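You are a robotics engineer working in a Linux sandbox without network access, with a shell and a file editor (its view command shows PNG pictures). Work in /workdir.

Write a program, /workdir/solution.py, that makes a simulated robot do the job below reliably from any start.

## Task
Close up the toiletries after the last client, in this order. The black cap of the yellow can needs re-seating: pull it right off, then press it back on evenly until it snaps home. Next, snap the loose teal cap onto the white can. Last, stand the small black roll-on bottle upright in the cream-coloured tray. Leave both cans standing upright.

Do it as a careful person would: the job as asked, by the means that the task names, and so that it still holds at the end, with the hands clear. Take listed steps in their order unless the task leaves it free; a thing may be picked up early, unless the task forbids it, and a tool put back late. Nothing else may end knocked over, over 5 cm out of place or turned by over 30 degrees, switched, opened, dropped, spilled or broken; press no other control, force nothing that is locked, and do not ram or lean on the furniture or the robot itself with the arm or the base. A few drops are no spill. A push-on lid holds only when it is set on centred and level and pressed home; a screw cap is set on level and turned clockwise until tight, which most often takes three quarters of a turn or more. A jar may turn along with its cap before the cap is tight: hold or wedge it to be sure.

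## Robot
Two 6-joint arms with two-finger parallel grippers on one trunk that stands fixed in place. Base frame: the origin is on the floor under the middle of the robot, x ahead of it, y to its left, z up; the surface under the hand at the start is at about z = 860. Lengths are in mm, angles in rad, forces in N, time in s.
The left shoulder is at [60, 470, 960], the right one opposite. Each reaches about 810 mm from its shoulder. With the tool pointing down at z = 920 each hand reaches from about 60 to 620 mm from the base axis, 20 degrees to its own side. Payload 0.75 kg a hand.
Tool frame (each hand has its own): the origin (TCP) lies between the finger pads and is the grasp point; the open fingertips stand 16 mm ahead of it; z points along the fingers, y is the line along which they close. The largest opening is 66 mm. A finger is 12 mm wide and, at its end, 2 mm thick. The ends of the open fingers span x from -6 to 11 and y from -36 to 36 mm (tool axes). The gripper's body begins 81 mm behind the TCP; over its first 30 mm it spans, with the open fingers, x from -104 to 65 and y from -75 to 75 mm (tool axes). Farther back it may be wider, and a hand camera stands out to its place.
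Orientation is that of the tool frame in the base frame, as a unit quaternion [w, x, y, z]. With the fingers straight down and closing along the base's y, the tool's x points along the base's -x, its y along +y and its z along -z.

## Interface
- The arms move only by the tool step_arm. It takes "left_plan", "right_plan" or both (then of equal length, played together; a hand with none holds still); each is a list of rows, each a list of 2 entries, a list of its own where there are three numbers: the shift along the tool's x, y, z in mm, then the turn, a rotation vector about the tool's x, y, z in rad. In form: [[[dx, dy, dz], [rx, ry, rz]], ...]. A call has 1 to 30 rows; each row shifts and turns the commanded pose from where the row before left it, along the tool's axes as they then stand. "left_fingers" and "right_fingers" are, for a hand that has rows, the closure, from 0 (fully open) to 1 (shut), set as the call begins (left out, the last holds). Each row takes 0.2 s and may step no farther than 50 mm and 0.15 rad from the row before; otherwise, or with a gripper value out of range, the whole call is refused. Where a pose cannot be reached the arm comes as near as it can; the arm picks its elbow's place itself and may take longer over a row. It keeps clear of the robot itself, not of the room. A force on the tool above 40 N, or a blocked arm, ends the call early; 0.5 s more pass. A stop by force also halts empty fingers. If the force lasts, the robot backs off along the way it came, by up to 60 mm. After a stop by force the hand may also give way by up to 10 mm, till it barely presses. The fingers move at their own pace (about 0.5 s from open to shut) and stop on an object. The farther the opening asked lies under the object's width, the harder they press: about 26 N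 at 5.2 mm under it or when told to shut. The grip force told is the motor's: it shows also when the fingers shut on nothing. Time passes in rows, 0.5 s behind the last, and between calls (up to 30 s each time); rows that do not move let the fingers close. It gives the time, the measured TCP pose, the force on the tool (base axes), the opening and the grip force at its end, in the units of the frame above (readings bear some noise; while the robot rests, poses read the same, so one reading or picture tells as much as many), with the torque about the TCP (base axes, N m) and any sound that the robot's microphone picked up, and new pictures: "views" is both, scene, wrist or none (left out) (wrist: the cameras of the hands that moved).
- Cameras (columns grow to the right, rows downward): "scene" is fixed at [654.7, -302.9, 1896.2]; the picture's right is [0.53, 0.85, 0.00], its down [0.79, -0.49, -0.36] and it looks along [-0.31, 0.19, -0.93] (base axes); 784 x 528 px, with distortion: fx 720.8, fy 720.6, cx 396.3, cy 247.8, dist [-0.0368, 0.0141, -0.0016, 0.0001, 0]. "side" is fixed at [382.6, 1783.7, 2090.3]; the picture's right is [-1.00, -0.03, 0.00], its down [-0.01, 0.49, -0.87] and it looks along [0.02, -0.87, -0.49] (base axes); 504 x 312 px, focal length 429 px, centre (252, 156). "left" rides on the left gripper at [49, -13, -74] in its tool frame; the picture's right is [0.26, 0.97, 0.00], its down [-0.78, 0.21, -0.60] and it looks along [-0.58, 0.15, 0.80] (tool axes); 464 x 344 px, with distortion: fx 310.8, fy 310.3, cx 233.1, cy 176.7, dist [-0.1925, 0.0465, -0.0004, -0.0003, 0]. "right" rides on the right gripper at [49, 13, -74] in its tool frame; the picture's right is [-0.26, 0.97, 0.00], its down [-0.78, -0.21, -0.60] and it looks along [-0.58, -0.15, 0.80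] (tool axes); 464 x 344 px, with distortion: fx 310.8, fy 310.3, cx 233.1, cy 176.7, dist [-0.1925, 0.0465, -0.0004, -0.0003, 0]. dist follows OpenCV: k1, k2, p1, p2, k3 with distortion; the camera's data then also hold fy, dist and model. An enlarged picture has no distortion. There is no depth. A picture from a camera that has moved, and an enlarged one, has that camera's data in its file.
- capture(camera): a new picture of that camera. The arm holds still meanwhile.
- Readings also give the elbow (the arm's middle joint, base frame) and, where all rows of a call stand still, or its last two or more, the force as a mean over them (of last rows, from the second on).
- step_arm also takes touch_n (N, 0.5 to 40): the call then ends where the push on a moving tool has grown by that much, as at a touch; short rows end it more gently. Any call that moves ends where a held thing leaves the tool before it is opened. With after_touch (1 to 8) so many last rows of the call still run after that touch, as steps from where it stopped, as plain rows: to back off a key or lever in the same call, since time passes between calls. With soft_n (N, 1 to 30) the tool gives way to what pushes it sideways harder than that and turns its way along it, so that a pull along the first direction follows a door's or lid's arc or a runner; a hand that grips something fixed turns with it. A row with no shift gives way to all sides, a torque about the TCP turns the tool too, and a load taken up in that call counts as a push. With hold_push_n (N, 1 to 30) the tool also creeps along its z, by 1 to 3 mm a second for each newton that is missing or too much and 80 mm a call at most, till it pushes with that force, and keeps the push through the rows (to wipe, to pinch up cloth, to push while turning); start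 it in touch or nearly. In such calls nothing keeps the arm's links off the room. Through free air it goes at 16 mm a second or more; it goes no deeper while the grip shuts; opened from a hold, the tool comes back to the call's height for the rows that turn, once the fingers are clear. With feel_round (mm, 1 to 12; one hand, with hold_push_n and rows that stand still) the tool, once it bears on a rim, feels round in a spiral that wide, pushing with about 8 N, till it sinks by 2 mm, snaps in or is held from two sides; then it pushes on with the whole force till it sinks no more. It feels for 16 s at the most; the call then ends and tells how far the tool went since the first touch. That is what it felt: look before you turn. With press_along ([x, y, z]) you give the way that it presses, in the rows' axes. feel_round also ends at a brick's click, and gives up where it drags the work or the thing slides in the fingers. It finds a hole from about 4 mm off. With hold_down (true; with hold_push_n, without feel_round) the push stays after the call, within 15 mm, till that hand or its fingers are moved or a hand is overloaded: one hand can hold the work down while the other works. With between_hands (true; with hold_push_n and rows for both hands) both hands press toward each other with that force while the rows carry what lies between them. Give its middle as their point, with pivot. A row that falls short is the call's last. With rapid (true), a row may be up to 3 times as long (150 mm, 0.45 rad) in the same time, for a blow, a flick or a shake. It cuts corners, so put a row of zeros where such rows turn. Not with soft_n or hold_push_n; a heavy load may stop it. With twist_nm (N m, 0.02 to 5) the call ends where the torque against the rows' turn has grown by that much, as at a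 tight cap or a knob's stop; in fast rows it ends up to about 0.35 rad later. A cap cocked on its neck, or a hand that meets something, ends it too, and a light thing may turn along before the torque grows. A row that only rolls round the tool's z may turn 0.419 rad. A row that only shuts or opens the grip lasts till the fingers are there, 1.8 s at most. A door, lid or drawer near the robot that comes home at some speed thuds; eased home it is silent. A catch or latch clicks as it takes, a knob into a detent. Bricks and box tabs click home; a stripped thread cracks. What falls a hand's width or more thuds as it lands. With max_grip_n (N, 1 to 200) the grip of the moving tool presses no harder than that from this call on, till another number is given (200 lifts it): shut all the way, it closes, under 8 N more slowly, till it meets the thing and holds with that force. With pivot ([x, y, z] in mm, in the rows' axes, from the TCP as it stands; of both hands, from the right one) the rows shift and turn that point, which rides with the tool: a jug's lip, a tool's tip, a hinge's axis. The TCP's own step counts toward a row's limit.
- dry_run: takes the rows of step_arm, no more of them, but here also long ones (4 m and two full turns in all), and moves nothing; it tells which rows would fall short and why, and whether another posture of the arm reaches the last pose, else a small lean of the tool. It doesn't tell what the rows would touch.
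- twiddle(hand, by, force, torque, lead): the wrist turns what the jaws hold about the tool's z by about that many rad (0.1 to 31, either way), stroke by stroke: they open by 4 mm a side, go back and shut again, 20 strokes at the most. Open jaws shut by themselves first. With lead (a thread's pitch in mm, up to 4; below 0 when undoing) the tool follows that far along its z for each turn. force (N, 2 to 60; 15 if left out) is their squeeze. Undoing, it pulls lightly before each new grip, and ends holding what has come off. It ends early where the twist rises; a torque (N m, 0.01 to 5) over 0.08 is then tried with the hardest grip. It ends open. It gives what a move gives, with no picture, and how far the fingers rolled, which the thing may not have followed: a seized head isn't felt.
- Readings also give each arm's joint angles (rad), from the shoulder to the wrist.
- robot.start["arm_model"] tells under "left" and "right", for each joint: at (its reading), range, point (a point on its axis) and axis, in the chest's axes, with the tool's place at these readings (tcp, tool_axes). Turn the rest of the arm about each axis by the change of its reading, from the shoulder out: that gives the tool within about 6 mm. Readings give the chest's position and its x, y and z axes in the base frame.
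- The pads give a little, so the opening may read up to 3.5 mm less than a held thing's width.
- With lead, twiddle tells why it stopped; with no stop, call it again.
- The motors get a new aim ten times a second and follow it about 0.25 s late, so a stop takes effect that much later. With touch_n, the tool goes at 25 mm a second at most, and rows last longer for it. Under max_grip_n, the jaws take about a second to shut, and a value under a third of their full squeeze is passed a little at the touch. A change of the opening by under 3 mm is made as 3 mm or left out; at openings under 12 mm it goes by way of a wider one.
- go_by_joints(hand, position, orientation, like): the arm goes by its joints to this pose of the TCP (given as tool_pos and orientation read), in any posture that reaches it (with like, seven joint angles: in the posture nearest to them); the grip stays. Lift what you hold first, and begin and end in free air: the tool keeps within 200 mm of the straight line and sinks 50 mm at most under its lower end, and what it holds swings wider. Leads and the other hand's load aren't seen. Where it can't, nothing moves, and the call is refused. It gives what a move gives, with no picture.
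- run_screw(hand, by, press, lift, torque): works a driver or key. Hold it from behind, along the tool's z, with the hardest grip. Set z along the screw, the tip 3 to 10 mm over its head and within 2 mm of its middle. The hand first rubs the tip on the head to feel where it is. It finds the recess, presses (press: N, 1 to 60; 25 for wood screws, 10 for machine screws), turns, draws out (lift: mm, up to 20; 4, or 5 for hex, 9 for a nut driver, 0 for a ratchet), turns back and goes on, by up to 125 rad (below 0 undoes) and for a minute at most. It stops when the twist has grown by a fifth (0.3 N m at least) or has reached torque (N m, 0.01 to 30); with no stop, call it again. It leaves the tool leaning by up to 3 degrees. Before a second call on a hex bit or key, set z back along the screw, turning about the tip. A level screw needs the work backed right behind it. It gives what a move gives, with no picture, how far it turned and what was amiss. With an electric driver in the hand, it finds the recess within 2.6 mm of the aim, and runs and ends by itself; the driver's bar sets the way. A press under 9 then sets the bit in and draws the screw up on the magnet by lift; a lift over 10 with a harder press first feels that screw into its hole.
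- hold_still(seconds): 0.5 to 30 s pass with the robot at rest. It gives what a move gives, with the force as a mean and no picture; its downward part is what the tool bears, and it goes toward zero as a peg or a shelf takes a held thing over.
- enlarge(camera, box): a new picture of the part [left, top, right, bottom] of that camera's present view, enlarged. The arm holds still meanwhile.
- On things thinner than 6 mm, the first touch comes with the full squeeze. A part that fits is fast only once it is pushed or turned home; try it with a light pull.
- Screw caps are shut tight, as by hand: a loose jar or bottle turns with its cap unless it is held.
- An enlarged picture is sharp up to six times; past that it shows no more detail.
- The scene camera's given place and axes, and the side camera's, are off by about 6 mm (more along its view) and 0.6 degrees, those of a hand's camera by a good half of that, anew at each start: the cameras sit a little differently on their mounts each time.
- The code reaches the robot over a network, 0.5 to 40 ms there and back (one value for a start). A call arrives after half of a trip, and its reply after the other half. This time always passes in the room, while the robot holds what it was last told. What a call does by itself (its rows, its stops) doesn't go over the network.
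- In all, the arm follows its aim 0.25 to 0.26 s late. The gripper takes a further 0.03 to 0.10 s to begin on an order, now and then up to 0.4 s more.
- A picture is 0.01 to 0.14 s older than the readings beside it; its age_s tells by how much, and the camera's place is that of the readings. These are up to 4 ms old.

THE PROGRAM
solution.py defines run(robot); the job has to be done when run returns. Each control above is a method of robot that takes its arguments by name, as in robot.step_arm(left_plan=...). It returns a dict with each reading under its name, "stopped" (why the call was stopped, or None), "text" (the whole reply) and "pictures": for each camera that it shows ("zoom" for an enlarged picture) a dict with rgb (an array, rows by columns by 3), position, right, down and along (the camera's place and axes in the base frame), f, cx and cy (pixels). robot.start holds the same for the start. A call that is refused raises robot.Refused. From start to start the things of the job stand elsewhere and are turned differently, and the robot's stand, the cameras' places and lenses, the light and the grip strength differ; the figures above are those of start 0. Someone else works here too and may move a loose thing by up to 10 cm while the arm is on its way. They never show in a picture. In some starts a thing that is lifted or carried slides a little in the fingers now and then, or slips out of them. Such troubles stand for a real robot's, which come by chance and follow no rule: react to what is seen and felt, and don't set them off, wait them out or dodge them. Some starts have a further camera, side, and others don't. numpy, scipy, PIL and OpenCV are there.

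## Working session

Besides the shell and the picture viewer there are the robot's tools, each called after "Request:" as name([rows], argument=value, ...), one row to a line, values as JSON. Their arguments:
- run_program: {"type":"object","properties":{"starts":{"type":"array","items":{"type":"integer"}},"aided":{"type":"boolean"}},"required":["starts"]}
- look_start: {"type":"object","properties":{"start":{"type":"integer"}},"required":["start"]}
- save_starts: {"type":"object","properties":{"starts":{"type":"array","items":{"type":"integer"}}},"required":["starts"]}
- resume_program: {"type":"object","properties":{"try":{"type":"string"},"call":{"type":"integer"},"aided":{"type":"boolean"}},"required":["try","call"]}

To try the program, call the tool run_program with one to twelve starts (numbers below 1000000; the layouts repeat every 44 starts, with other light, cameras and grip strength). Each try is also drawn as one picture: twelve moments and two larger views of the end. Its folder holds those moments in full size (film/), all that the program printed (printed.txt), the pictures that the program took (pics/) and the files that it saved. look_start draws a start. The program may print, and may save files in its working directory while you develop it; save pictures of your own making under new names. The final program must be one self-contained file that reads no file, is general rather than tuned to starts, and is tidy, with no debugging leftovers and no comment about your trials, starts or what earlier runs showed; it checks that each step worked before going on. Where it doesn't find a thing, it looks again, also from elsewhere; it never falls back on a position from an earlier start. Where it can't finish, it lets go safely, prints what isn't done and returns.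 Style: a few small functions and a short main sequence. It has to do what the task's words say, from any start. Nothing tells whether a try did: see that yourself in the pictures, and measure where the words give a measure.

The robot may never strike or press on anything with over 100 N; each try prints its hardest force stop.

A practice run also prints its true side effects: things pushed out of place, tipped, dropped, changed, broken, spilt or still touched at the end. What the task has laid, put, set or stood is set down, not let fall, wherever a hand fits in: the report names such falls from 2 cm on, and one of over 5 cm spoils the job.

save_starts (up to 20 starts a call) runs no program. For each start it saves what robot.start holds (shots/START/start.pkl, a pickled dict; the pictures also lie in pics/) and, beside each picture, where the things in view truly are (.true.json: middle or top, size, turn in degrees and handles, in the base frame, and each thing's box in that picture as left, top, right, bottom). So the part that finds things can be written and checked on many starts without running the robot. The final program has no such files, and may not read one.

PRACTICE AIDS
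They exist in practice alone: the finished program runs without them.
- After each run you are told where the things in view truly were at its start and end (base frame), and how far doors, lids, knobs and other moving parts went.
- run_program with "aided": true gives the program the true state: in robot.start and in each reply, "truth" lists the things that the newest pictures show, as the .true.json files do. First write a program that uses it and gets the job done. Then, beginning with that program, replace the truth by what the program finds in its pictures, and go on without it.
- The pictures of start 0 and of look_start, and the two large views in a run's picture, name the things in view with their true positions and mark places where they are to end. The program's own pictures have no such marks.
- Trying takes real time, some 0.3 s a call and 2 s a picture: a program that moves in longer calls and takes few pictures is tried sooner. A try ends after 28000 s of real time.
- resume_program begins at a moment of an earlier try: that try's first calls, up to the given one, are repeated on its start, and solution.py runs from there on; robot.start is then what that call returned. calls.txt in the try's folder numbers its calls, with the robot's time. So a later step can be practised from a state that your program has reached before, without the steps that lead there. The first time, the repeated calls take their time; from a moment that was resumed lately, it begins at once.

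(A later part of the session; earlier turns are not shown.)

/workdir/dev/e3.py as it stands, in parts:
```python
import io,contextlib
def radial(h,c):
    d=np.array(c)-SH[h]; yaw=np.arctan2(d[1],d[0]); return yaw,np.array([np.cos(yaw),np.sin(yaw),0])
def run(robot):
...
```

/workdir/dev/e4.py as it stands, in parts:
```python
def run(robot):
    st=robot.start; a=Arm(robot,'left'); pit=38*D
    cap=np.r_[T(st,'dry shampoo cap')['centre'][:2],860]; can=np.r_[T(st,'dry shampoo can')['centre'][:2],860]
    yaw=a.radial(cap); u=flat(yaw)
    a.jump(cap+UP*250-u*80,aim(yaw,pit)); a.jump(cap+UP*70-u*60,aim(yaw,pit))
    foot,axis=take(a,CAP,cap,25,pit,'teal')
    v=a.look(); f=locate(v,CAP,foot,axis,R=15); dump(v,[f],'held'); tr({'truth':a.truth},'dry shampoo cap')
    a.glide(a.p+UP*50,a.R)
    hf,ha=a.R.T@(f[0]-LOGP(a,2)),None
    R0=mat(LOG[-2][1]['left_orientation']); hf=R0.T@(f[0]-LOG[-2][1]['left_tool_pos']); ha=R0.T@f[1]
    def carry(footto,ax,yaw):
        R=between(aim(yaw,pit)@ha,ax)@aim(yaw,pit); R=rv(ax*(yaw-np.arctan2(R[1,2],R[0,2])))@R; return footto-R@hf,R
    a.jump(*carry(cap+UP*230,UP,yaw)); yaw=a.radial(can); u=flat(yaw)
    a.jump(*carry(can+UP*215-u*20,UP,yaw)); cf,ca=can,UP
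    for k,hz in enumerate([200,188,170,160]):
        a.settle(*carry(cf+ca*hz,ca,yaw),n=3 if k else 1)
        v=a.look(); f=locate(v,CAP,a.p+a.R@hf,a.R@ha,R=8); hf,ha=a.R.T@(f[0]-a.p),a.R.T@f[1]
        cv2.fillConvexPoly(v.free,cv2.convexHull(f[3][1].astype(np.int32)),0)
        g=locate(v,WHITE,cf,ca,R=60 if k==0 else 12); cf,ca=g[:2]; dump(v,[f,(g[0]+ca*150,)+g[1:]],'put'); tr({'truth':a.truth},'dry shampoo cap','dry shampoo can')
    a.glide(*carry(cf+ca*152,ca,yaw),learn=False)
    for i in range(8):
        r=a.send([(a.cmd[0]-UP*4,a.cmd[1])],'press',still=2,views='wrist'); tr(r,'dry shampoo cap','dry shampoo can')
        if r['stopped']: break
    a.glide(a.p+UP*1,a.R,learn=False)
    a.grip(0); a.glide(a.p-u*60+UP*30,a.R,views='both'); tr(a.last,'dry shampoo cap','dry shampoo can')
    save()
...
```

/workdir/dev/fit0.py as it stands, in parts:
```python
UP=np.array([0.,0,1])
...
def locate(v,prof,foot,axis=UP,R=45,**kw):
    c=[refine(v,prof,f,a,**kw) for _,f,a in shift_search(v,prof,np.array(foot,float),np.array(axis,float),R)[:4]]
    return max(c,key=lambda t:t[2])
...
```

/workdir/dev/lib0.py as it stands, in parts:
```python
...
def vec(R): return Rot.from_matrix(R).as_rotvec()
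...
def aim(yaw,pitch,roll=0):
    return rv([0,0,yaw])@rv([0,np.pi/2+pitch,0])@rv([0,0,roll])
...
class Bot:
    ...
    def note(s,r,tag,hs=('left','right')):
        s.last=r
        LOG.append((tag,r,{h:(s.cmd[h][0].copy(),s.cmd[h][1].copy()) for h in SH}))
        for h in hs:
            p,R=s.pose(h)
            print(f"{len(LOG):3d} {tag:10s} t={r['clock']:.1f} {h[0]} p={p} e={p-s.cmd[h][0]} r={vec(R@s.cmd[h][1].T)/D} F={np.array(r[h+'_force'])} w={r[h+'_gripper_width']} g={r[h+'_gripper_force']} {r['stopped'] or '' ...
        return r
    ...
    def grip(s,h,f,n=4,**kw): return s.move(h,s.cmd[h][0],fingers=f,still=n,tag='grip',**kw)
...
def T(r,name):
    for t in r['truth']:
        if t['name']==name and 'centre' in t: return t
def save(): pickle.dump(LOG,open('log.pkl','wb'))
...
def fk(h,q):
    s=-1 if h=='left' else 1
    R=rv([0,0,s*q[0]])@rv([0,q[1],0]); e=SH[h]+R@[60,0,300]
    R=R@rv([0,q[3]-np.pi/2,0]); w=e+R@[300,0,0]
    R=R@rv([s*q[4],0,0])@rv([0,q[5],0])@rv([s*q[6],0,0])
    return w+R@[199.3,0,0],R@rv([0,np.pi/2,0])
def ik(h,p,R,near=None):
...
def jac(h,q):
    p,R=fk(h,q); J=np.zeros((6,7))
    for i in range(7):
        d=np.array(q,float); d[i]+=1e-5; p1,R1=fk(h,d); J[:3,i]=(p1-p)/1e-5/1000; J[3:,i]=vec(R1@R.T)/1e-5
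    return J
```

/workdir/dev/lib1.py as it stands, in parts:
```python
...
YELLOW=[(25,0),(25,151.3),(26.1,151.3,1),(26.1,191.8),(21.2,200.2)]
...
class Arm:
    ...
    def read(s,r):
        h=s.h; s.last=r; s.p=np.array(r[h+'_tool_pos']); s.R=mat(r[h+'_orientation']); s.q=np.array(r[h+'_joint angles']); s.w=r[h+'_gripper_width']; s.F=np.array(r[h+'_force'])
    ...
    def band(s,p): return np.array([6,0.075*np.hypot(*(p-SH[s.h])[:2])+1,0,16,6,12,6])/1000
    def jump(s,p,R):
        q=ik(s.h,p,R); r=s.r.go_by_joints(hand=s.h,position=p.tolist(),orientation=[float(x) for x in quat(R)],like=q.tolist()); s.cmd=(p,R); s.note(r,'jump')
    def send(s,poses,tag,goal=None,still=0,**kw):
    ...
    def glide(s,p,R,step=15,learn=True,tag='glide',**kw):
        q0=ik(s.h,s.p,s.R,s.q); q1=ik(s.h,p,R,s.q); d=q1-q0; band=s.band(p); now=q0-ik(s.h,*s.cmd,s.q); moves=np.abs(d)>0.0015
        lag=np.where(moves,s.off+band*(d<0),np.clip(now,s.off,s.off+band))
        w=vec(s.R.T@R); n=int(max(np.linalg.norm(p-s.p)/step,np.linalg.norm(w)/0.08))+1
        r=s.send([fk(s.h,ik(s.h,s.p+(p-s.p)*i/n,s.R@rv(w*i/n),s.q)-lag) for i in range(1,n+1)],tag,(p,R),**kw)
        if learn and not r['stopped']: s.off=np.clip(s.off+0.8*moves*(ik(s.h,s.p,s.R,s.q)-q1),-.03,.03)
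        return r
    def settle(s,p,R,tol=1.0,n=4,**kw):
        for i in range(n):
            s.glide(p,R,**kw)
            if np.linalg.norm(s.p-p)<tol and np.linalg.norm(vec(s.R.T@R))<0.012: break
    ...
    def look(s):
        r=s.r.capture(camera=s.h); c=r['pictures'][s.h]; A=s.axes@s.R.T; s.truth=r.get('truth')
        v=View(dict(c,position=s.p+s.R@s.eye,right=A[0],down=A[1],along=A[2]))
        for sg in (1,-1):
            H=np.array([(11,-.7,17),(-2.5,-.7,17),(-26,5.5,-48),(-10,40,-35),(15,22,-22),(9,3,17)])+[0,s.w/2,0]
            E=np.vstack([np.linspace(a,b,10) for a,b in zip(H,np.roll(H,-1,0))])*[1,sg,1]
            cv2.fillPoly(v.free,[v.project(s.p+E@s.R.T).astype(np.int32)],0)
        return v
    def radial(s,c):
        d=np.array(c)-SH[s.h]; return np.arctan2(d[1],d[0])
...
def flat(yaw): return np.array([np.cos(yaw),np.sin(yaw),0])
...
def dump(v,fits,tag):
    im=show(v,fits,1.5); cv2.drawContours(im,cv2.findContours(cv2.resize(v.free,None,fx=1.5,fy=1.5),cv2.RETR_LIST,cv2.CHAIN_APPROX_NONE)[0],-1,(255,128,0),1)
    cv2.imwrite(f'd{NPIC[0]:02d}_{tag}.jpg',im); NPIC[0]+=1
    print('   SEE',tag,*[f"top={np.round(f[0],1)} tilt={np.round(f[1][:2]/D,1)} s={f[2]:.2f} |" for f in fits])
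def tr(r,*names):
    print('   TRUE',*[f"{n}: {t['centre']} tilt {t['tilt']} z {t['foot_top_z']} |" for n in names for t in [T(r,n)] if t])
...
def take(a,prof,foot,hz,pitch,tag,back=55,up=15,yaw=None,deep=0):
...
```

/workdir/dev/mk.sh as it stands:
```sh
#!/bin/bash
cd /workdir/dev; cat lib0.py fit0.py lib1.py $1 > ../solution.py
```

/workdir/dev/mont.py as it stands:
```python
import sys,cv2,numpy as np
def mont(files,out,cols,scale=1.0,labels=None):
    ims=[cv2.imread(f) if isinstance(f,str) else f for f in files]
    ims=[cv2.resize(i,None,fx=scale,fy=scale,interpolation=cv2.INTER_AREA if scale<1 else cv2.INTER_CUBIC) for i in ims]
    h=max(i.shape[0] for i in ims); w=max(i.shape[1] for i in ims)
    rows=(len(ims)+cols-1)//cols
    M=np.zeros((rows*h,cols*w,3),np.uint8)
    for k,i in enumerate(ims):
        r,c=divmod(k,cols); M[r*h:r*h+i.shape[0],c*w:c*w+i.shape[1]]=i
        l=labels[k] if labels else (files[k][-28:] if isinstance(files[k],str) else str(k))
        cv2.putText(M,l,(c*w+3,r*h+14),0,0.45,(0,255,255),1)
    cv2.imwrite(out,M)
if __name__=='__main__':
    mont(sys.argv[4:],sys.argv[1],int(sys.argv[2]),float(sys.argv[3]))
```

```bash
cd /workdir/runs/008_start0; head -45 printed.txt | cut -c1-190; python3 /workdir/dev/mont.py /tmp/m1.png 3 0.8 d*.jpg $(ls pics/*left.png | tail -2)
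```

```text
left mount [ 0.45  2.   -0.6 ] 0.6334557
  1 jump    t=2.5 l p=[ 326.8  274.7 1102.6] e=[ 1.5 -2.4 -7.4] r=[0.8 1.5 0.1] q6=0.66 F=[ 9.1 -8.   8.2] w=66.0 g=0.1
  2 jump    t=4.1 l p=[341.2 265.  931. ] e=[-0.3 -0.3  1. ] r=[ 0.2  0.2 -0.1] q6=-0.11 F=[ 0.1 -1.8  9.8] w=66.0 g=0.0
  3 glide   t=5.2 l p=[345.8 261.7 900.3] e=[ 0.3 -0.6  0.3] r=[ 0.  -0.3 -0.1] q6=-0.28 F=[ 0.6 -1.7  9.2] w=66.0 g=0.1
   SEE teal top=[392.1 226.2 863.1] tilt=[-0.5  1.3] s=0.80 |
  4 glide   t=6.5 l p=[366.3 243.7 897.4] e=[-1.1 -1.1  1.8] r=[-0.1 -0.3  0.1] q6=-0.28 F=[-9.5  9.5  1.8] w=66.0 g=0.1
   SEE teal top=[390.9 227.1 862.5] tilt=[-0.9  1.2] s=0.81 |
  5 glide   t=7.8 l p=[382.7 233.7 885.6] e=[ 0.3  0.2 -1.9] r=[0.2 0.3 0.2] q6=-0.30 F=[-9.   8.9  5.5] w=66.0 g=0.1
  6 glide   t=8.6 l p=[382.5 232.9 887.4] e=[ 0.1 -0.6 -0.1] r=[-0.2  0.  -0.3] q6=-0.30 F=[12.4 -7.7 -6.5] w=66.0 g=0.1
   SEE teal top=[389.8 227.  862.6] tilt=[-0.5  1.4] s=0.75 |
  7 glide   t=9.7 l p=[388.9 229.1 887.8] e=[-0.7  1.5  0.2] r=[ 0.2 -0.2  0.1] q6=-0.29 F=[-9.9  9.1  2.7] w=66.0 g=0.1
  8 glide   t=10.4 l p=[389.4 225.8 886.9] e=[-0.2 -1.8 -0.7] r=[ 0.   0.3 -0.3] q6=-0.29 F=[-10.4   8.5   2. ] w=66.0 g=0.1
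  9 glide   t=11.1 l p=[391.5 229.4 888. ] e=[1.9 1.8 0.4] r=[0.1 0.1 0. ] q6=-0.29 F=[11.5 -8.6 -8. ] w=66.0 g=0.0
 10 grip    t=12.7 l p=[391.5 230.4 888.8] e=[ -2.    0.9 -12.4] r=[1.2 1.7 0.1] q6=-0.29 F=[12.4 -7.2 -0.1] w=55.2 g=25.8
   SEE held top=[391.2 229.4 862.8] tilt=[-1.   1.3] s=0.78 |
   TRUE dry shampoo cap: [392.0, 232.0, 885.0] tilt 0 z [860.0, 909.0] |
 11 glide   t=14.3 l p=[392.  230.8 937.5] e=[ 0.5  0.4 -1.3] r=[0.2 0.1 0.2] q6=-0.08 F=[ -2.2  -1.5 -12.1] w=55.2 g=26.2
 12 jump    t=15.9 l p=[ 392.9  230.  1096.7] e=[  2.2  -0.4 -19.3] r=[1.5 1.8 0.5] q6=0.62 F=[ 0.6 -1.8 -9.9] w=55.2 g=25.9
 13 jump    t=17.4 l p=[ 525.    88.9 1091. ] e=[ -0.3   2.8 -10. ] r=[0.9 0.8 0.4] q6=0.69 F=[-15.7  14.5  -8.8] w=55.2 g=26.0
 14 glide   t=18.3 l p=[ 543.7   77.1 1082.9] e=[ 2.9  3.7 -3.1] r=[ 0.5 -0.2  1. ] q6=0.68 F=[-15.9  14.2  -7.4] w=55.2 g=25.8
   SEE put top=[ 542.8   77.3 1056.8] tilt=[ 0.  -0.9] s=0.71 | top=[ 535.8   69.2 1007. ] tilt=[1.3 2.1] s=0.60 |
   TRUE dry shampoo cap: [544.0, 80.0, 1080.0] tilt 2 z [1054.0, 1106.0] | dry shampoo can: [540.0, 73.0, 950.0] tilt 0 z [860.0, 1040.0] |
 15 glide   t=19.6 l p=[ 540.3   73.  1072.6] e=[2.2 1.2 1.5] r=[-0.  -0.3  0.3] q6=0.61 F=[ 20.3 -17.2   5.2] w=55.2 g=25.0
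 16 glide   t=20.4 l p=[ 537.6   71.3 1072.2] e=[-0.5 -0.5  1.1] r=[-0.2 -0.3  0.1] q6=0.60 F=[ 21.  -17.1   4.2] w=55.2 g=25.6
 17 glide   t=21.1 l p=[ 539.9   75.2 1069.8] e=[ 1.8  3.4 -1.3] r=[ 0.1 -0.  -0.1] q6=0.61 F=[-18.3  13.5  -7.2] w=55.2 g=26.1
   SEE put top=[ 538.4   74.2 1043.7] tilt=[1.2 1.8] s=0.69 | top=[ 540.6   68.3 1012.4] tilt=[0.8 2.2] s=0.73 |
   TRUE dry shampoo cap: [540.0, 78.0, 1066.0] tilt 2 z [1041.0, 1092.0] | dry shampoo can: [540.0, 73.0, 950.0] tilt 0 z [860.0, 1040.0] |
 18 glide   t=22.4 l p=[ 541.7   68.3 1059.8] e=[-0.5 -2.   1.3] r=[ 0.  -0.2  0.2] q6=0.57 F=[ 3.2 -1.2  7.2] w=55.2 g=26.0
 19 glide   t=23.2 l p=[ 540.6   69.4 1060. ] e=[-1.6 -0.9  1.5] r=[-0.4 -0.1  0.2] q6=0.56 F=[ 16.  -13.4   0.7] w=55.2 g=25.8
 20 glide   t=23.9 l p=[ 541.1   71.1 1059.9] e=[-1.1  0.8  1.4] r=[-0.  -0.1 -0.1] q6=0.56 F=[-9.4  6.9 -1.5] w=55.2 g=25.6
   SEE put top=[ 539.9   69.9 1033.8] tilt=[0.7 2. ] s=0.70 | top=[ 539.5   69.4 1013.1] tilt=[1.1 4. ] s=0.76 |
   TRUE dry shampoo cap: [541.0, 74.0, 1056.0] tilt 2 z [1031.0, 1082.0] | dry shampoo can: [540.0, 73.0, 950.0] tilt 0 z [860.0, 1040.0] |
 21 glide   t=25.2 l p=[ 541.    72.7 1048.6] e=[-0.   0.5 -0.5] r=[ 0.3  0.3 -0.1] q6=0.51 F=[ 19.  -15.9   3.2] w=55.2 g=25.4
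   SEE put top=[ 539.6   70.8 1022.6] tilt=[1.5 3.4] s=0.69 | top=[ 537.1   70.3 1013.4] tilt=[-1.   1.5] s=0.80 |
   TRUE dry shampoo cap: [541.0, 76.0, 1045.0] tilt 4 z [1018.0, 1072.0] | dry shampoo can: [540.0, 73.0, 950.0] tilt 0 z [860.0, 1040.0] |
 22 glide   t=26.6 l p=[ 536.9   71.6 1041.7] e=[-0.5  0.3  0.2] r=[-0.  -0.1  0.1] q6=0.46 F=[ 19.5 -16.2   2.2] w=55.2 g=25.9
 23 press   t=27.8 l p=[ 536.8   71.3 1041.6] e=[  2.6  -0.2 -27.4] r=[1.7 2.2 0.3] q6=0.45 F=[ 15.9 -12.6   3. ] w=55.2 g=26.2
   TRUE dry shampoo cap: [537.0, 74.0, 1038.0] tilt 2 z [1013.0, 1064.0] | dry shampoo can: [540.0, 73.0, 950.0] tilt 0 z [860.0, 1040.0] |
 24 press   t=28.9 l p=[ 537.1   71.1 1040.8] e=[  2.9  -0.4 -24.2] r=[1.6 1.8 0.2] q6=0.43 F=[ 15.3 -12.8   2.7] w=55.2 g=26.0
   TRUE dry shampoo cap: [537.0, 74.0, 1037.0] tilt 2 z [1011.0, 1063.0] | dry shampoo can: [540.0, 73.0, 950.0] tilt 0 z [860.0, 1040.0] |
 25 press   t=30.1 l p=[ 537.5   70.9 1040.9] e=[  3.3  -0.6 -20.1] r=[1.4 1.6 0.1] q6=0.43 F=[ 14.3 -11.6   4.1] w=55.2 g=25.7
   TRUE dry shampoo cap: [538.0, 74.0, 1037.0] tilt 2 z [1011.0, 1063.0] | dry shampoo can: [539.0, 73.0, 950.0] tilt 0 z [860.0, 1040.0] |
 26 press   t=31.2 l p=[ 537.6   70.8 1040.9] e=[  3.4  -0.7 -16.1] r=[1.1 1.2 0.2] q6=0.41 F=[ 15.5 -13.    6.6] w=55.2 g=25.5
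   TRUE dry shampoo cap: [538.0, 73.0, 1037.0] tilt 3 z [1011.0, 1064.0] | dry shampoo can: [539.0, 73.0, 950.0] tilt 0 z [860.0, 1040.0] |
 27 press   t=32.3 l p=[ 537.7   70.6 1040.9] e=[  3.5  -0.9 -12.1] r=[0.8 0.9 0.2] q6=0.40 F=[ 15.4 -13.1   7.2] w=55.2 g=25.8
```

View /tmp/m1.png

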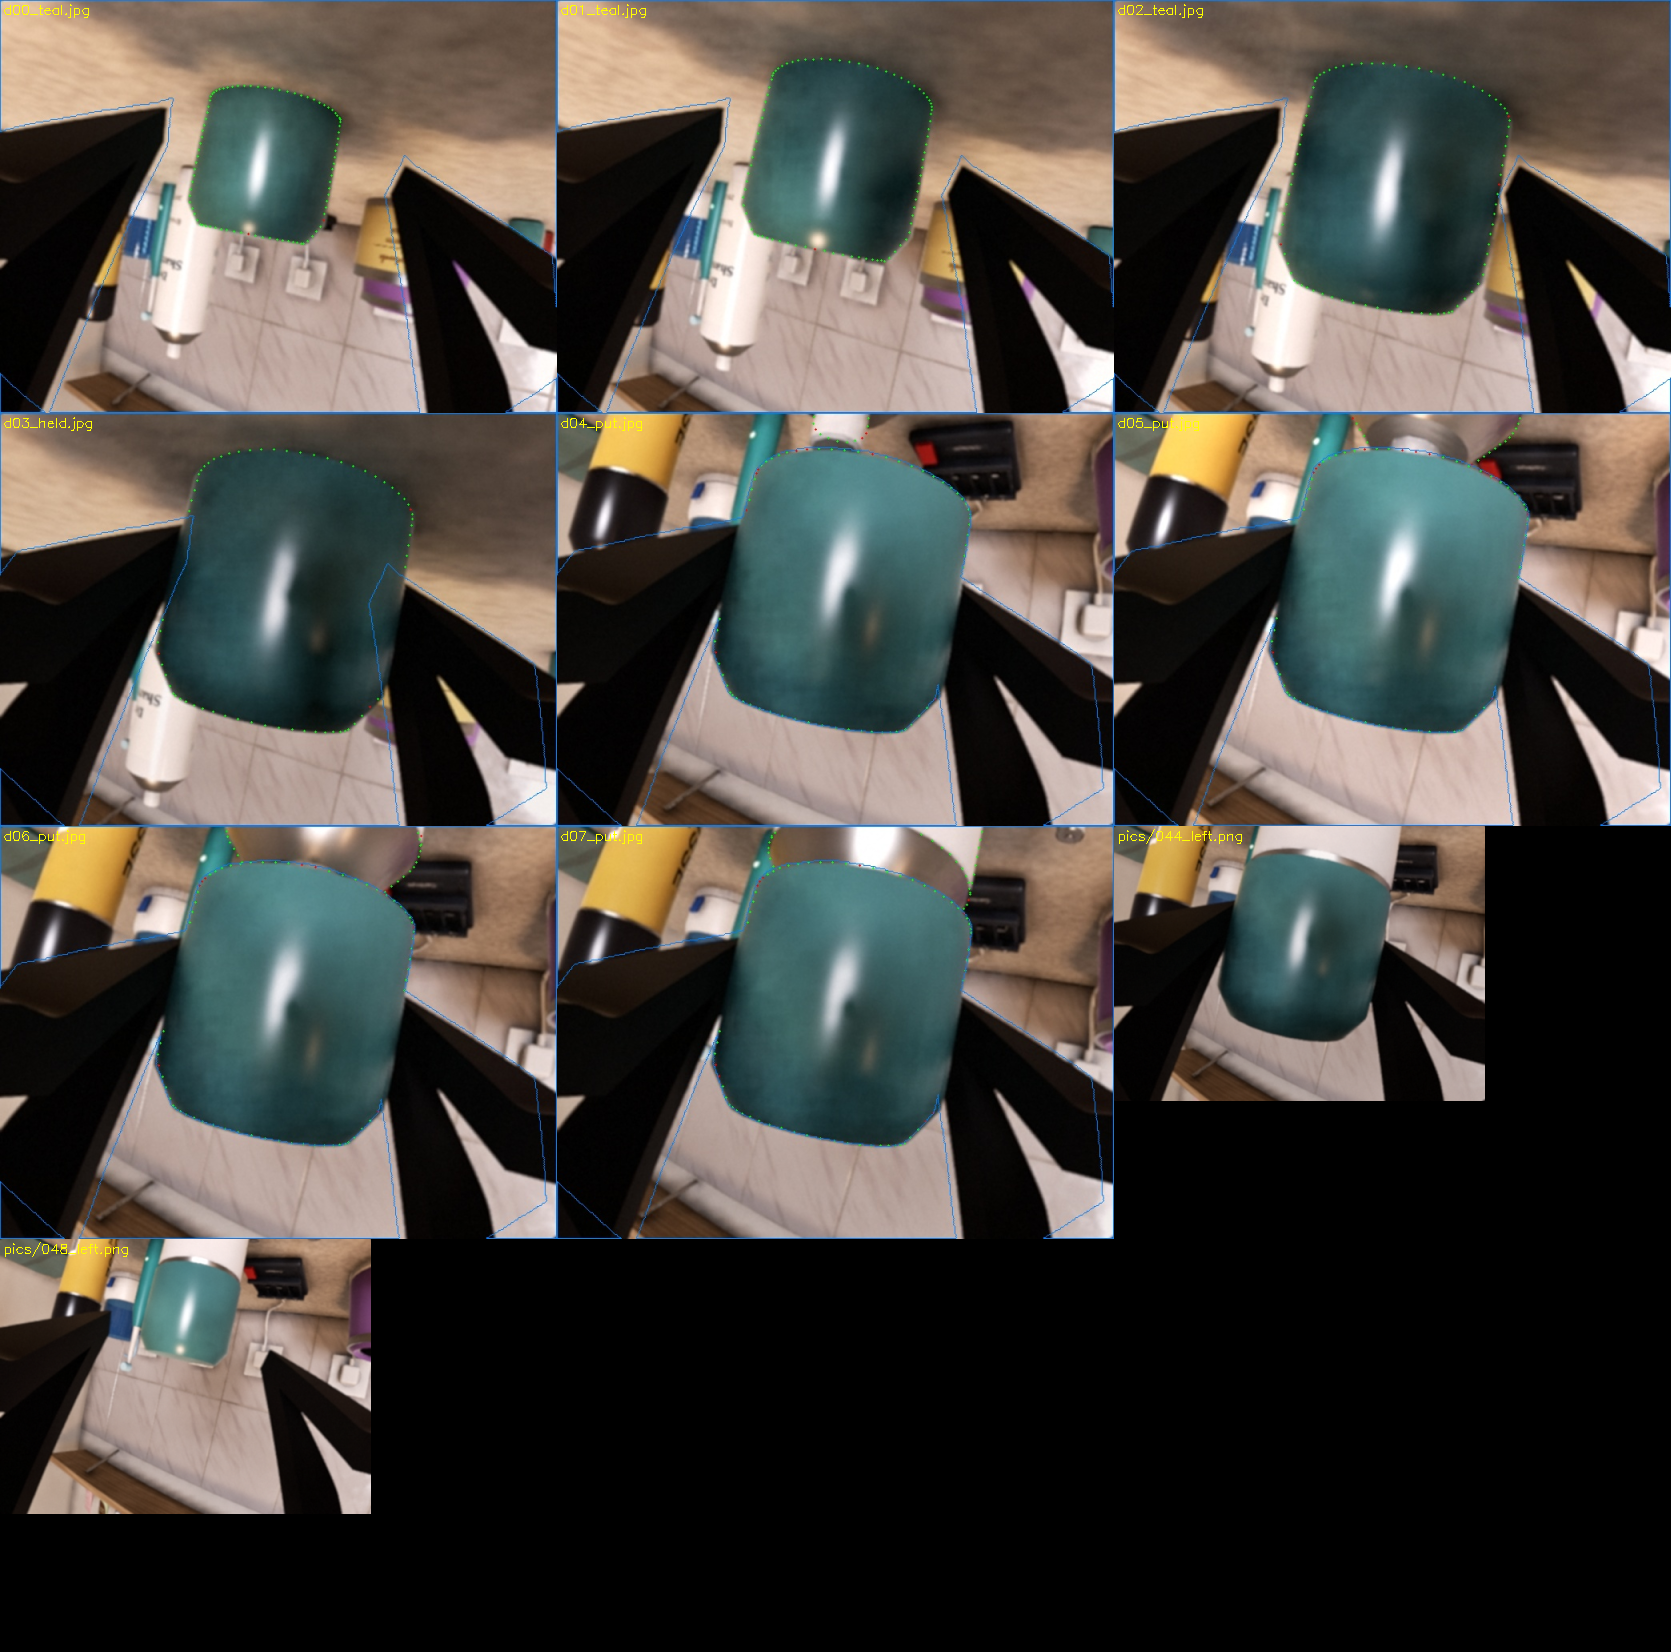

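```bash
cd /workdir; python3 - <<'E'
s=open('dev/e4.py').read()
s=s.replace("""    for i in range(8):
        r=a.send([(a.cmd[0]-UP*4,a.cmd[1])],'press',still=2,views='wrist')""","""    print('PRESS'); a.send([(a.cmd[0]-UP*28,a.cmd[1])],'press',still=2)
    for i in range(10):
        r=a.send([(a.cmd[0]-UP*7,a.cmd[1])],'press',still=2,views='wrist')""")
s=s.replace("def run(robot):\n","import io,contextlib\ndef run(robot):\n")
open('dev/e4.py','w').write(s)
E
cat >> dev/lib1.py <<'E'
import builtins
_F=open('out.txt','w')
def print(*a,**k): builtins.print(*a,**k,file=_F); _F.flush()
E
dev/mk.sh e4.py
```

```text
(no output)
```

Request:
run_program(starts=[0], aided=true)

```text
start 0: the program ran to its end; ended at 44 s after 43 calls; force stops 0; side effects: none; picture: runs/009_start0/film.png
truly, at the start (base frame, mm): mousse can middle [574.0, -105.0, 950.0], turned 141.0 degrees; dry shampoo can middle [540.0, 73.0, 950.0], turned -65.0 degrees; roll on bottle middle [465.0, -360.0, 904.0], turned 82.0 degrees; sorting tray top [395.0, -156.0, 864.0], turned 103.0 degrees; bath sponge middle [400.0, -450.0, 876.0]; dry shampoo cap middle [390.0, 230.0, 884.0], turned -90.0 degrees; sorting tray middle [395.0, -156.0, 882.0], turned 103.0 degrees; mousse cap middle [574.0, -105.0, 1035.0], turned 141.0 degrees; glass cloth middle [652.0, -482.0, 863.0], its own corners [[534.0, -376.0, 863.0], [544.0, -593.0, 863.0], [763.0, -584.0, 863.0], [754.0, -367.0, 863.0]], 100% lying open; rechargeable battery middle [630.0, 88.0, 885.0], turned -90.0 degrees
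truly, at the end (base frame, mm): mousse can middle [574.0, -105.0, 950.0], turned 141.0 degrees; dry shampoo can middle [542.0, 77.0, 950.0], turned -73.0 degrees; roll on bottle middle [465.0, -360.0, 904.0], turned 82.0 degrees; sorting tray top [395.0, -156.0, 864.0], turned 103.0 degrees; dry shampoo cap middle [542.0, 77.0, 1036.0], turned -103.0 degrees; bath sponge middle [400.0, -450.0, 876.0]; rechargeable battery middle [630.0, 88.0, 885.0], turned -90.0 degrees; rechargeable battery middle [650.0, 120.0, 885.0], turned -90.0 degrees; rechargeable battery middle [630.0, 24.0, 885.0], turned -90.0 degrees; mousse cap middle [574.0, -105.0, 1035.0], turned 141.0 degrees; rechargeable battery middle [650.0, 56.0, 885.0], turned -90.0 degrees; wax tin middle [620.0, 250.0, 895.0], turned -90.0 degrees; wax warmer dial middle [723.0, 240.0, 903.0], turned to 0.0 degrees (shut 0.0, open 240.0); nail polish bottle middle [610.0, 350.0, 896.0], turned -70.0 degrees; electric toothbrush middle [700.0, -130.0, 971.0], turned -90.0 degrees; sorting tray middle [395.0, -156.0, 882.0], turned 103.0 degrees
truly, parts that move: wax warmer dial turns from 0 (shut) to 240 (open) degrees: 0 at the start, 0 to 0 on the way, 0 at the end; battery charger switch turns from 0 (shut) to 20 (open) degrees: 0 at the start, 0 to 0 on the way, 0 at the end; charger contact spring slides from 0 (shut) to 5 (open) mm: -0 at the start, -0 to -0 on the way, -0 at the end
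```

```bash
cd /workdir/runs/009_start0; sed -n '/PRESS/,$p' out.txt | cut -c1-220 | sed 's/dry shampoo //g'
```

```text
PRESS
 22 press   t=27.3 l p=[ 539.9   71.6 1037.8] e=[ 0.5 -1.  23.8] r=[-2.2 -2.  -0.1] q6=0.38 F=[10.3 -9.8 21.7] w=55.2 g=25.9 heard: snap
 23 press   t=28.4 l p=[ 541.    71.3 1037.7] e=[ 1.6 -1.3 30.7] r=[-2.7 -2.5  0.2] q6=0.35 F=[11.7 -9.  24.9] w=55.2 g=25.7
   TRUE cap: [542.0, 73.0, 1036.0] tilt 1 z [1011.0, 1061.0] | can: [540.0, 74.0, 950.0] tilt 1 z [860.0, 1041.0] |
 24 press   t=29.5 l p=[ 541.5   70.9 1037.7] e=[ 2.1 -1.7 37.7] r=[-3.  -3.   0.3] q6=0.34 F=[ 4.9 -3.2 24.6] w=54.9 g=25.5
   TRUE cap: [542.0, 72.0, 1036.0] tilt 2 z [1010.0, 1062.0] | can: [541.0, 74.0, 951.0] tilt 1 z [860.0, 1041.0] |
 25 press   t=30.7 l p=[ 542.3   70.5 1037.5] e=[ 2.9 -2.1 44.5] r=[-3.5 -3.6  0.1] q6=0.32 F=[ 3.8 -3.6 27.1] w=54.9 g=25.1
   TRUE cap: [543.0, 72.0, 1036.0] tilt 2 z [1010.0, 1062.0] | can: [541.0, 74.0, 951.0] tilt 2 z [860.0, 1042.0] |
 26 press   t=31.8 l p=[ 543.2   69.9 1037.3] e=[ 3.8 -2.7 51.3] r=[-3.9 -4.3  0.3] q6=0.29 F=[ 5.9 -5.2 31. ] w=54.9 g=25.0
   TRUE cap: [544.0, 71.0, 1036.0] tilt 2 z [1010.0, 1062.0] | can: [542.0, 73.0, 951.0] tilt 2 z [860.0, 1042.0] |
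 27 press   t=32.9 l p=[ 543.2   70.6 1034. ] e=[ 3.8 -2.  55. ] r=[-4.  -4.8  0.2] q6=0.27 F=[ 3.2 -3.1 30.9] w=54.2 g=23.2
   TRUE cap: [543.0, 73.0, 1036.0] tilt 2 z [1010.0, 1062.0] | can: [542.0, 74.0, 951.0] tilt 2 z [860.0, 1041.0] |
 28 press   t=34.1 l p=[ 544.3   70.6 1032.8] e=[ 4.9 -2.  60.8] r=[-4.5 -5.   0.3] q6=0.26 F=[-0.1  0.1 32.2] w=53.9 g=22.2
   TRUE cap: [544.0, 72.0, 1036.0] tilt 2 z [1010.0, 1062.0] | can: [542.0, 74.0, 951.0] tilt 2 z [860.0, 1042.0] |
 29 press   t=35.2 l p=[ 545.    70.1 1030.8] e=[ 5.6 -2.5 65.8] r=[-4.9 -5.5  0.3] q6=0.24 F=[ 1.3 -0.7 35.2] w=53.6 g=21.6
   TRUE cap: [545.0, 72.0, 1036.0] tilt 2 z [1010.0, 1062.0] | can: [543.0, 74.0, 951.0] tilt 2 z [860.0, 1042.0] |
 30 press   t=36.4 l p=[ 545.3   70.4 1024. ] e=[ 5.9 -2.2 66. ] r=[-4.8 -5.6  0.3] q6=0.21 F=[-0.1 -0.1 33.7] w=53.6 g=21.6
   TRUE cap: [544.0, 73.0, 1036.0] tilt 2 z [1010.0, 1062.0] | can: [543.0, 75.0, 951.0] tilt 1 z [860.0, 1041.0] |
 31 press   t=38.0 l p=[ 545.5   71.1 1019.9] e=[ 6.1 -1.5 68.9] r=[-4.8 -6.   0.4] q6=0.19 F=[-4.1  3.9 34. ] w=53.0 g=25.5
   TRUE cap: [544.0, 74.0, 1036.0] tilt 1 z [1011.0, 1061.0] | can: [543.0, 75.0, 950.0] tilt 1 z [860.0, 1041.0] |
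 32 press   t=39.1 l p=[ 546.9   69.5 1019.6] e=[ 7.5 -3.1 75.6] r=[-5.4 -6.6  0. ] q6=0.17 F=[ 0.  -0.4 39.1] w=53.0 g=25.3
   TRUE cap: [546.0, 72.0, 1036.0] tilt 2 z [1010.0, 1062.0] | can: [544.0, 75.0, 951.0] tilt 2 z [860.0, 1042.0] |
 33 glide   t=40.1 l p=[ 547.6   68.1 1020.3] e=[ 0.7 -1.4 -0.3] r=[ 0.5 -0.1 -0.2] q6=0.18 F=[-15.7  13.5  -0.9] w=53.0 g=25.2
 34 grip    t=42.0 l p=[ 548.1   68.5 1020.3] e=[-0.9  1.8 -7.3] r=[0.7 0.6 0.2] q6=0.19 F=[-0.5  0.4 -1.1] w=66.0 g=0.0
 35 glide   t=43.8 l p=[ 502.2  105.7 1053.2] e=[ 0.3 -1.   2.9] r=[ 0.3 -0.1 -0.1] q6=0.19 F=[ 15.5 -14.   -0.3] w=66.0 g=0.1
   TRUE cap: [542.0, 77.0, 1036.0] tilt 0 z [1011.0, 1060.0] | can: [542.0, 77.0, 950.0] tilt 0 z [860.0, 1040.0] |
```

```bash
cd /workdir; cat > dev/e5.py <<'E'
K=np.array([60,230,1e9,230,78,45,10.])
def loaded(a,q,F):
    J=jac(a.h,q); return (J[:3].T@F)/K
def rows_to(a,poses):
    rows=[]; p0,R0=a.cmd
    for p,R in poses: rows.append([(R0.T@(p-p0)).tolist(),vec(R0.T@R).tolist()]); p0,R0=p,R
    a.cmd=(p0,R0); return rows
def run(robot):
    st=robot.start; a=Arm(robot,'left'); b=Arm(robot,'right'); pit=45*D; pb=12*D
    can=np.r_[T(st,'mousse can')['centre'][:2],860]
    yaw=b.radial(can); u=flat(yaw)
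    b.jump(can+UP*280-u*120,aim(yaw,30*D)); b.jump(can+UP*130-u*80,aim(yaw,pb))
    foot,axis=take(b,YELLOW,can,100,pb,'can',back=65)
    v=b.look(); f=locate(v,YELLOW,foot,axis,R=15); dump(v,[f],'held'); tr({'truth':b.truth},'mousse can','mousse cap')
    b.glide(b.p-UP*4,b.R,learn=False)
    yaw=a.radial(can); u=flat(yaw)
    a.jump(can+UP*280-u*120,aim(yaw,pit))
    foot,axis=take(a,YELLOW,can,151+24,pit,'cap',up=25)
    v=a.look(); f=locate(v,YELLOW,foot,axis,R=15); dump(v,[f],'held'); tr({'truth':a.truth},'mousse can','mousse cap')
    p0,R0=a.p,a.R; qa=ik(a.h,a.p,a.R,a.q); qb=ik(b.h,b.p,b.R,b.q); print('PULL')
    la=a.off+a.band(a.p)*(loaded(a,qa,UP)<0); lb=b.off+b.band(b.p)*(loaded(b,qb,-UP)<0)
    for F in range(0,40,3):
        pa=fk(a.h,qa-la+loaded(a,qa,UP*F)); pb_=fk(b.h,qb-lb+loaded(b,qb,-UP*(F+3)))
        r=robot.step_arm(left_plan=rows_to(a,[pa,pa]),right_plan=rows_to(b,[pb_,pb_]),views='wrist' if F%6==0 else 'none')
        a.note(r,f'pull{F}',(p0,R0)); b.note(r,'hold',fk(b.h,qb)); tr(r,'mousse can','mousse cap')
        if 'heard' in r['text'] or a.p[2]-p0[2]>12 or r['stopped']: break
    b.send([fk(b.h,qb-lb+loaded(b,qb,-UP*4))],'ease')
    a.settle(p0+axis*42,R0,n=2); v=a.look(); dump(v,[],'off'); v=b.look(); dump(v,[],'off'); tr({'truth':b.truth},'mousse can','mousse cap')
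    a.settle(p0+axis*15,R0,n=2); v=a.look(); dump(v,[],'off'); v=b.look(); dump(v,[],'off'); tr({'truth':b.truth},'mousse can','mousse cap')
    a.glide(p0+axis*2,R0,learn=False); print('PRESS'); la=a.off+a.band(a.p)*(loaded(a,qa,-UP)<0)
    for F in range(0,33,3):
        r=a.send([fk(a.h,qa-la+loaded(a,qa,-UP*F))],f'push{F}',(p0,R0),still=1,views='wrist' if F%6==0 else 'none'); tr(r,'mousse can','mousse cap')
        if 'snap' in r['text'] or r['stopped']: break
    a.send([fk(a.h,qa-a.off-a.band(a.p)/2)],'ease'); a.grip(0); a.glide(a.p-u*60+UP*40,a.R); b.glide(b.p,b.R,learn=False); b.grip(0); b.glide(b.p-flat(b.radial(can))*70+UP*10,b.R,views='both'); tr(b.last,'mousse can','mousse cap')
    save()
E
sed -i "s/for t in r\['truth'\]:/for t in r.get('truth') or []:/" dev/lib0.py; dev/mk.sh e5.py
```

```text
(no output)
```

Request:
run_program(starts=[8], aided=true)

```text
start 8: the program ran to its end; ended at 45 s after 50 calls; force stops 0; side effects: none; picture: runs/010_start8/film.png
truly, at the start (base frame, mm): mousse can middle [418.0, -55.0, 950.0], turned 1.0 degrees; dry shampoo can middle [464.0, 66.0, 950.0], turned 111.0 degrees; roll on bottle middle [319.0, -400.0, 904.0], turned -126.0 degrees; sorting tray top [497.0, -287.0, 864.0], turned 43.0 degrees; mousse cap middle [418.0, -55.0, 1035.0], turned 1.0 degrees; dry shampoo cap middle [390.0, 130.0, 884.0], turned -90.0 degrees; sorting tray middle [497.0, -287.0, 882.0], turned 43.0 degrees; wax tin middle [620.0, 150.0, 895.0], turned -90.0 degrees; rechargeable battery middle [630.0, -12.0, 885.0], turned -90.0 degrees; rechargeable battery middle [630.0, -76.0, 885.0], turned -90.0 degrees
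truly, at the end (base frame, mm): mousse can middle [416.0, -53.0, 950.0], turned 0.0 degrees; dry shampoo can middle [464.0, 66.0, 950.0], turned 111.0 degrees; roll on bottle middle [319.0, -400.0, 904.0], turned -126.0 degrees; sorting tray top [497.0, -287.0, 864.0], turned 43.0 degrees; mousse cap middle [416.0, -53.0, 1035.0], turned 1.0 degrees; dry shampoo cap middle [390.0, 130.0, 884.0], turned -90.0 degrees; sorting tray middle [497.0, -287.0, 882.0], turned 43.0 degrees; rechargeable battery middle [630.0, -76.0, 885.0], turned -90.0 degrees; rechargeable battery middle [630.0, -12.0, 885.0], turned -90.0 degrees; rechargeable battery middle [650.0, -44.0, 885.0], turned -90.0 degrees; rechargeable battery middle [650.0, 20.0, 885.0], turned -90.0 degrees; wax tin middle [620.0, 150.0, 895.0], turned -90.0 degrees; electric toothbrush middle [700.0, -230.0, 971.0], turned -90.0 degrees; nail polish bottle middle [610.0, 250.0, 896.0], turned -70.0 degrees; wax warmer dial middle [723.0, 140.0, 903.0], turned to 0.0 degrees (shut 0.0, open 240.0); battery charger switch middle [782.0, -94.0, 880.0], turned to 0.0 degrees (shut 0.0, open 20.0)
truly, parts that move: battery charger switch turns from 0 (shut) to 20 (open) degrees: 0 at the start, 0 to 0 on the way, 0 at the end; wax warmer dial turns from 0 (shut) to 240 (open) degrees: 0 at the start, 0 to 0 on the way, 0 at the end
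```

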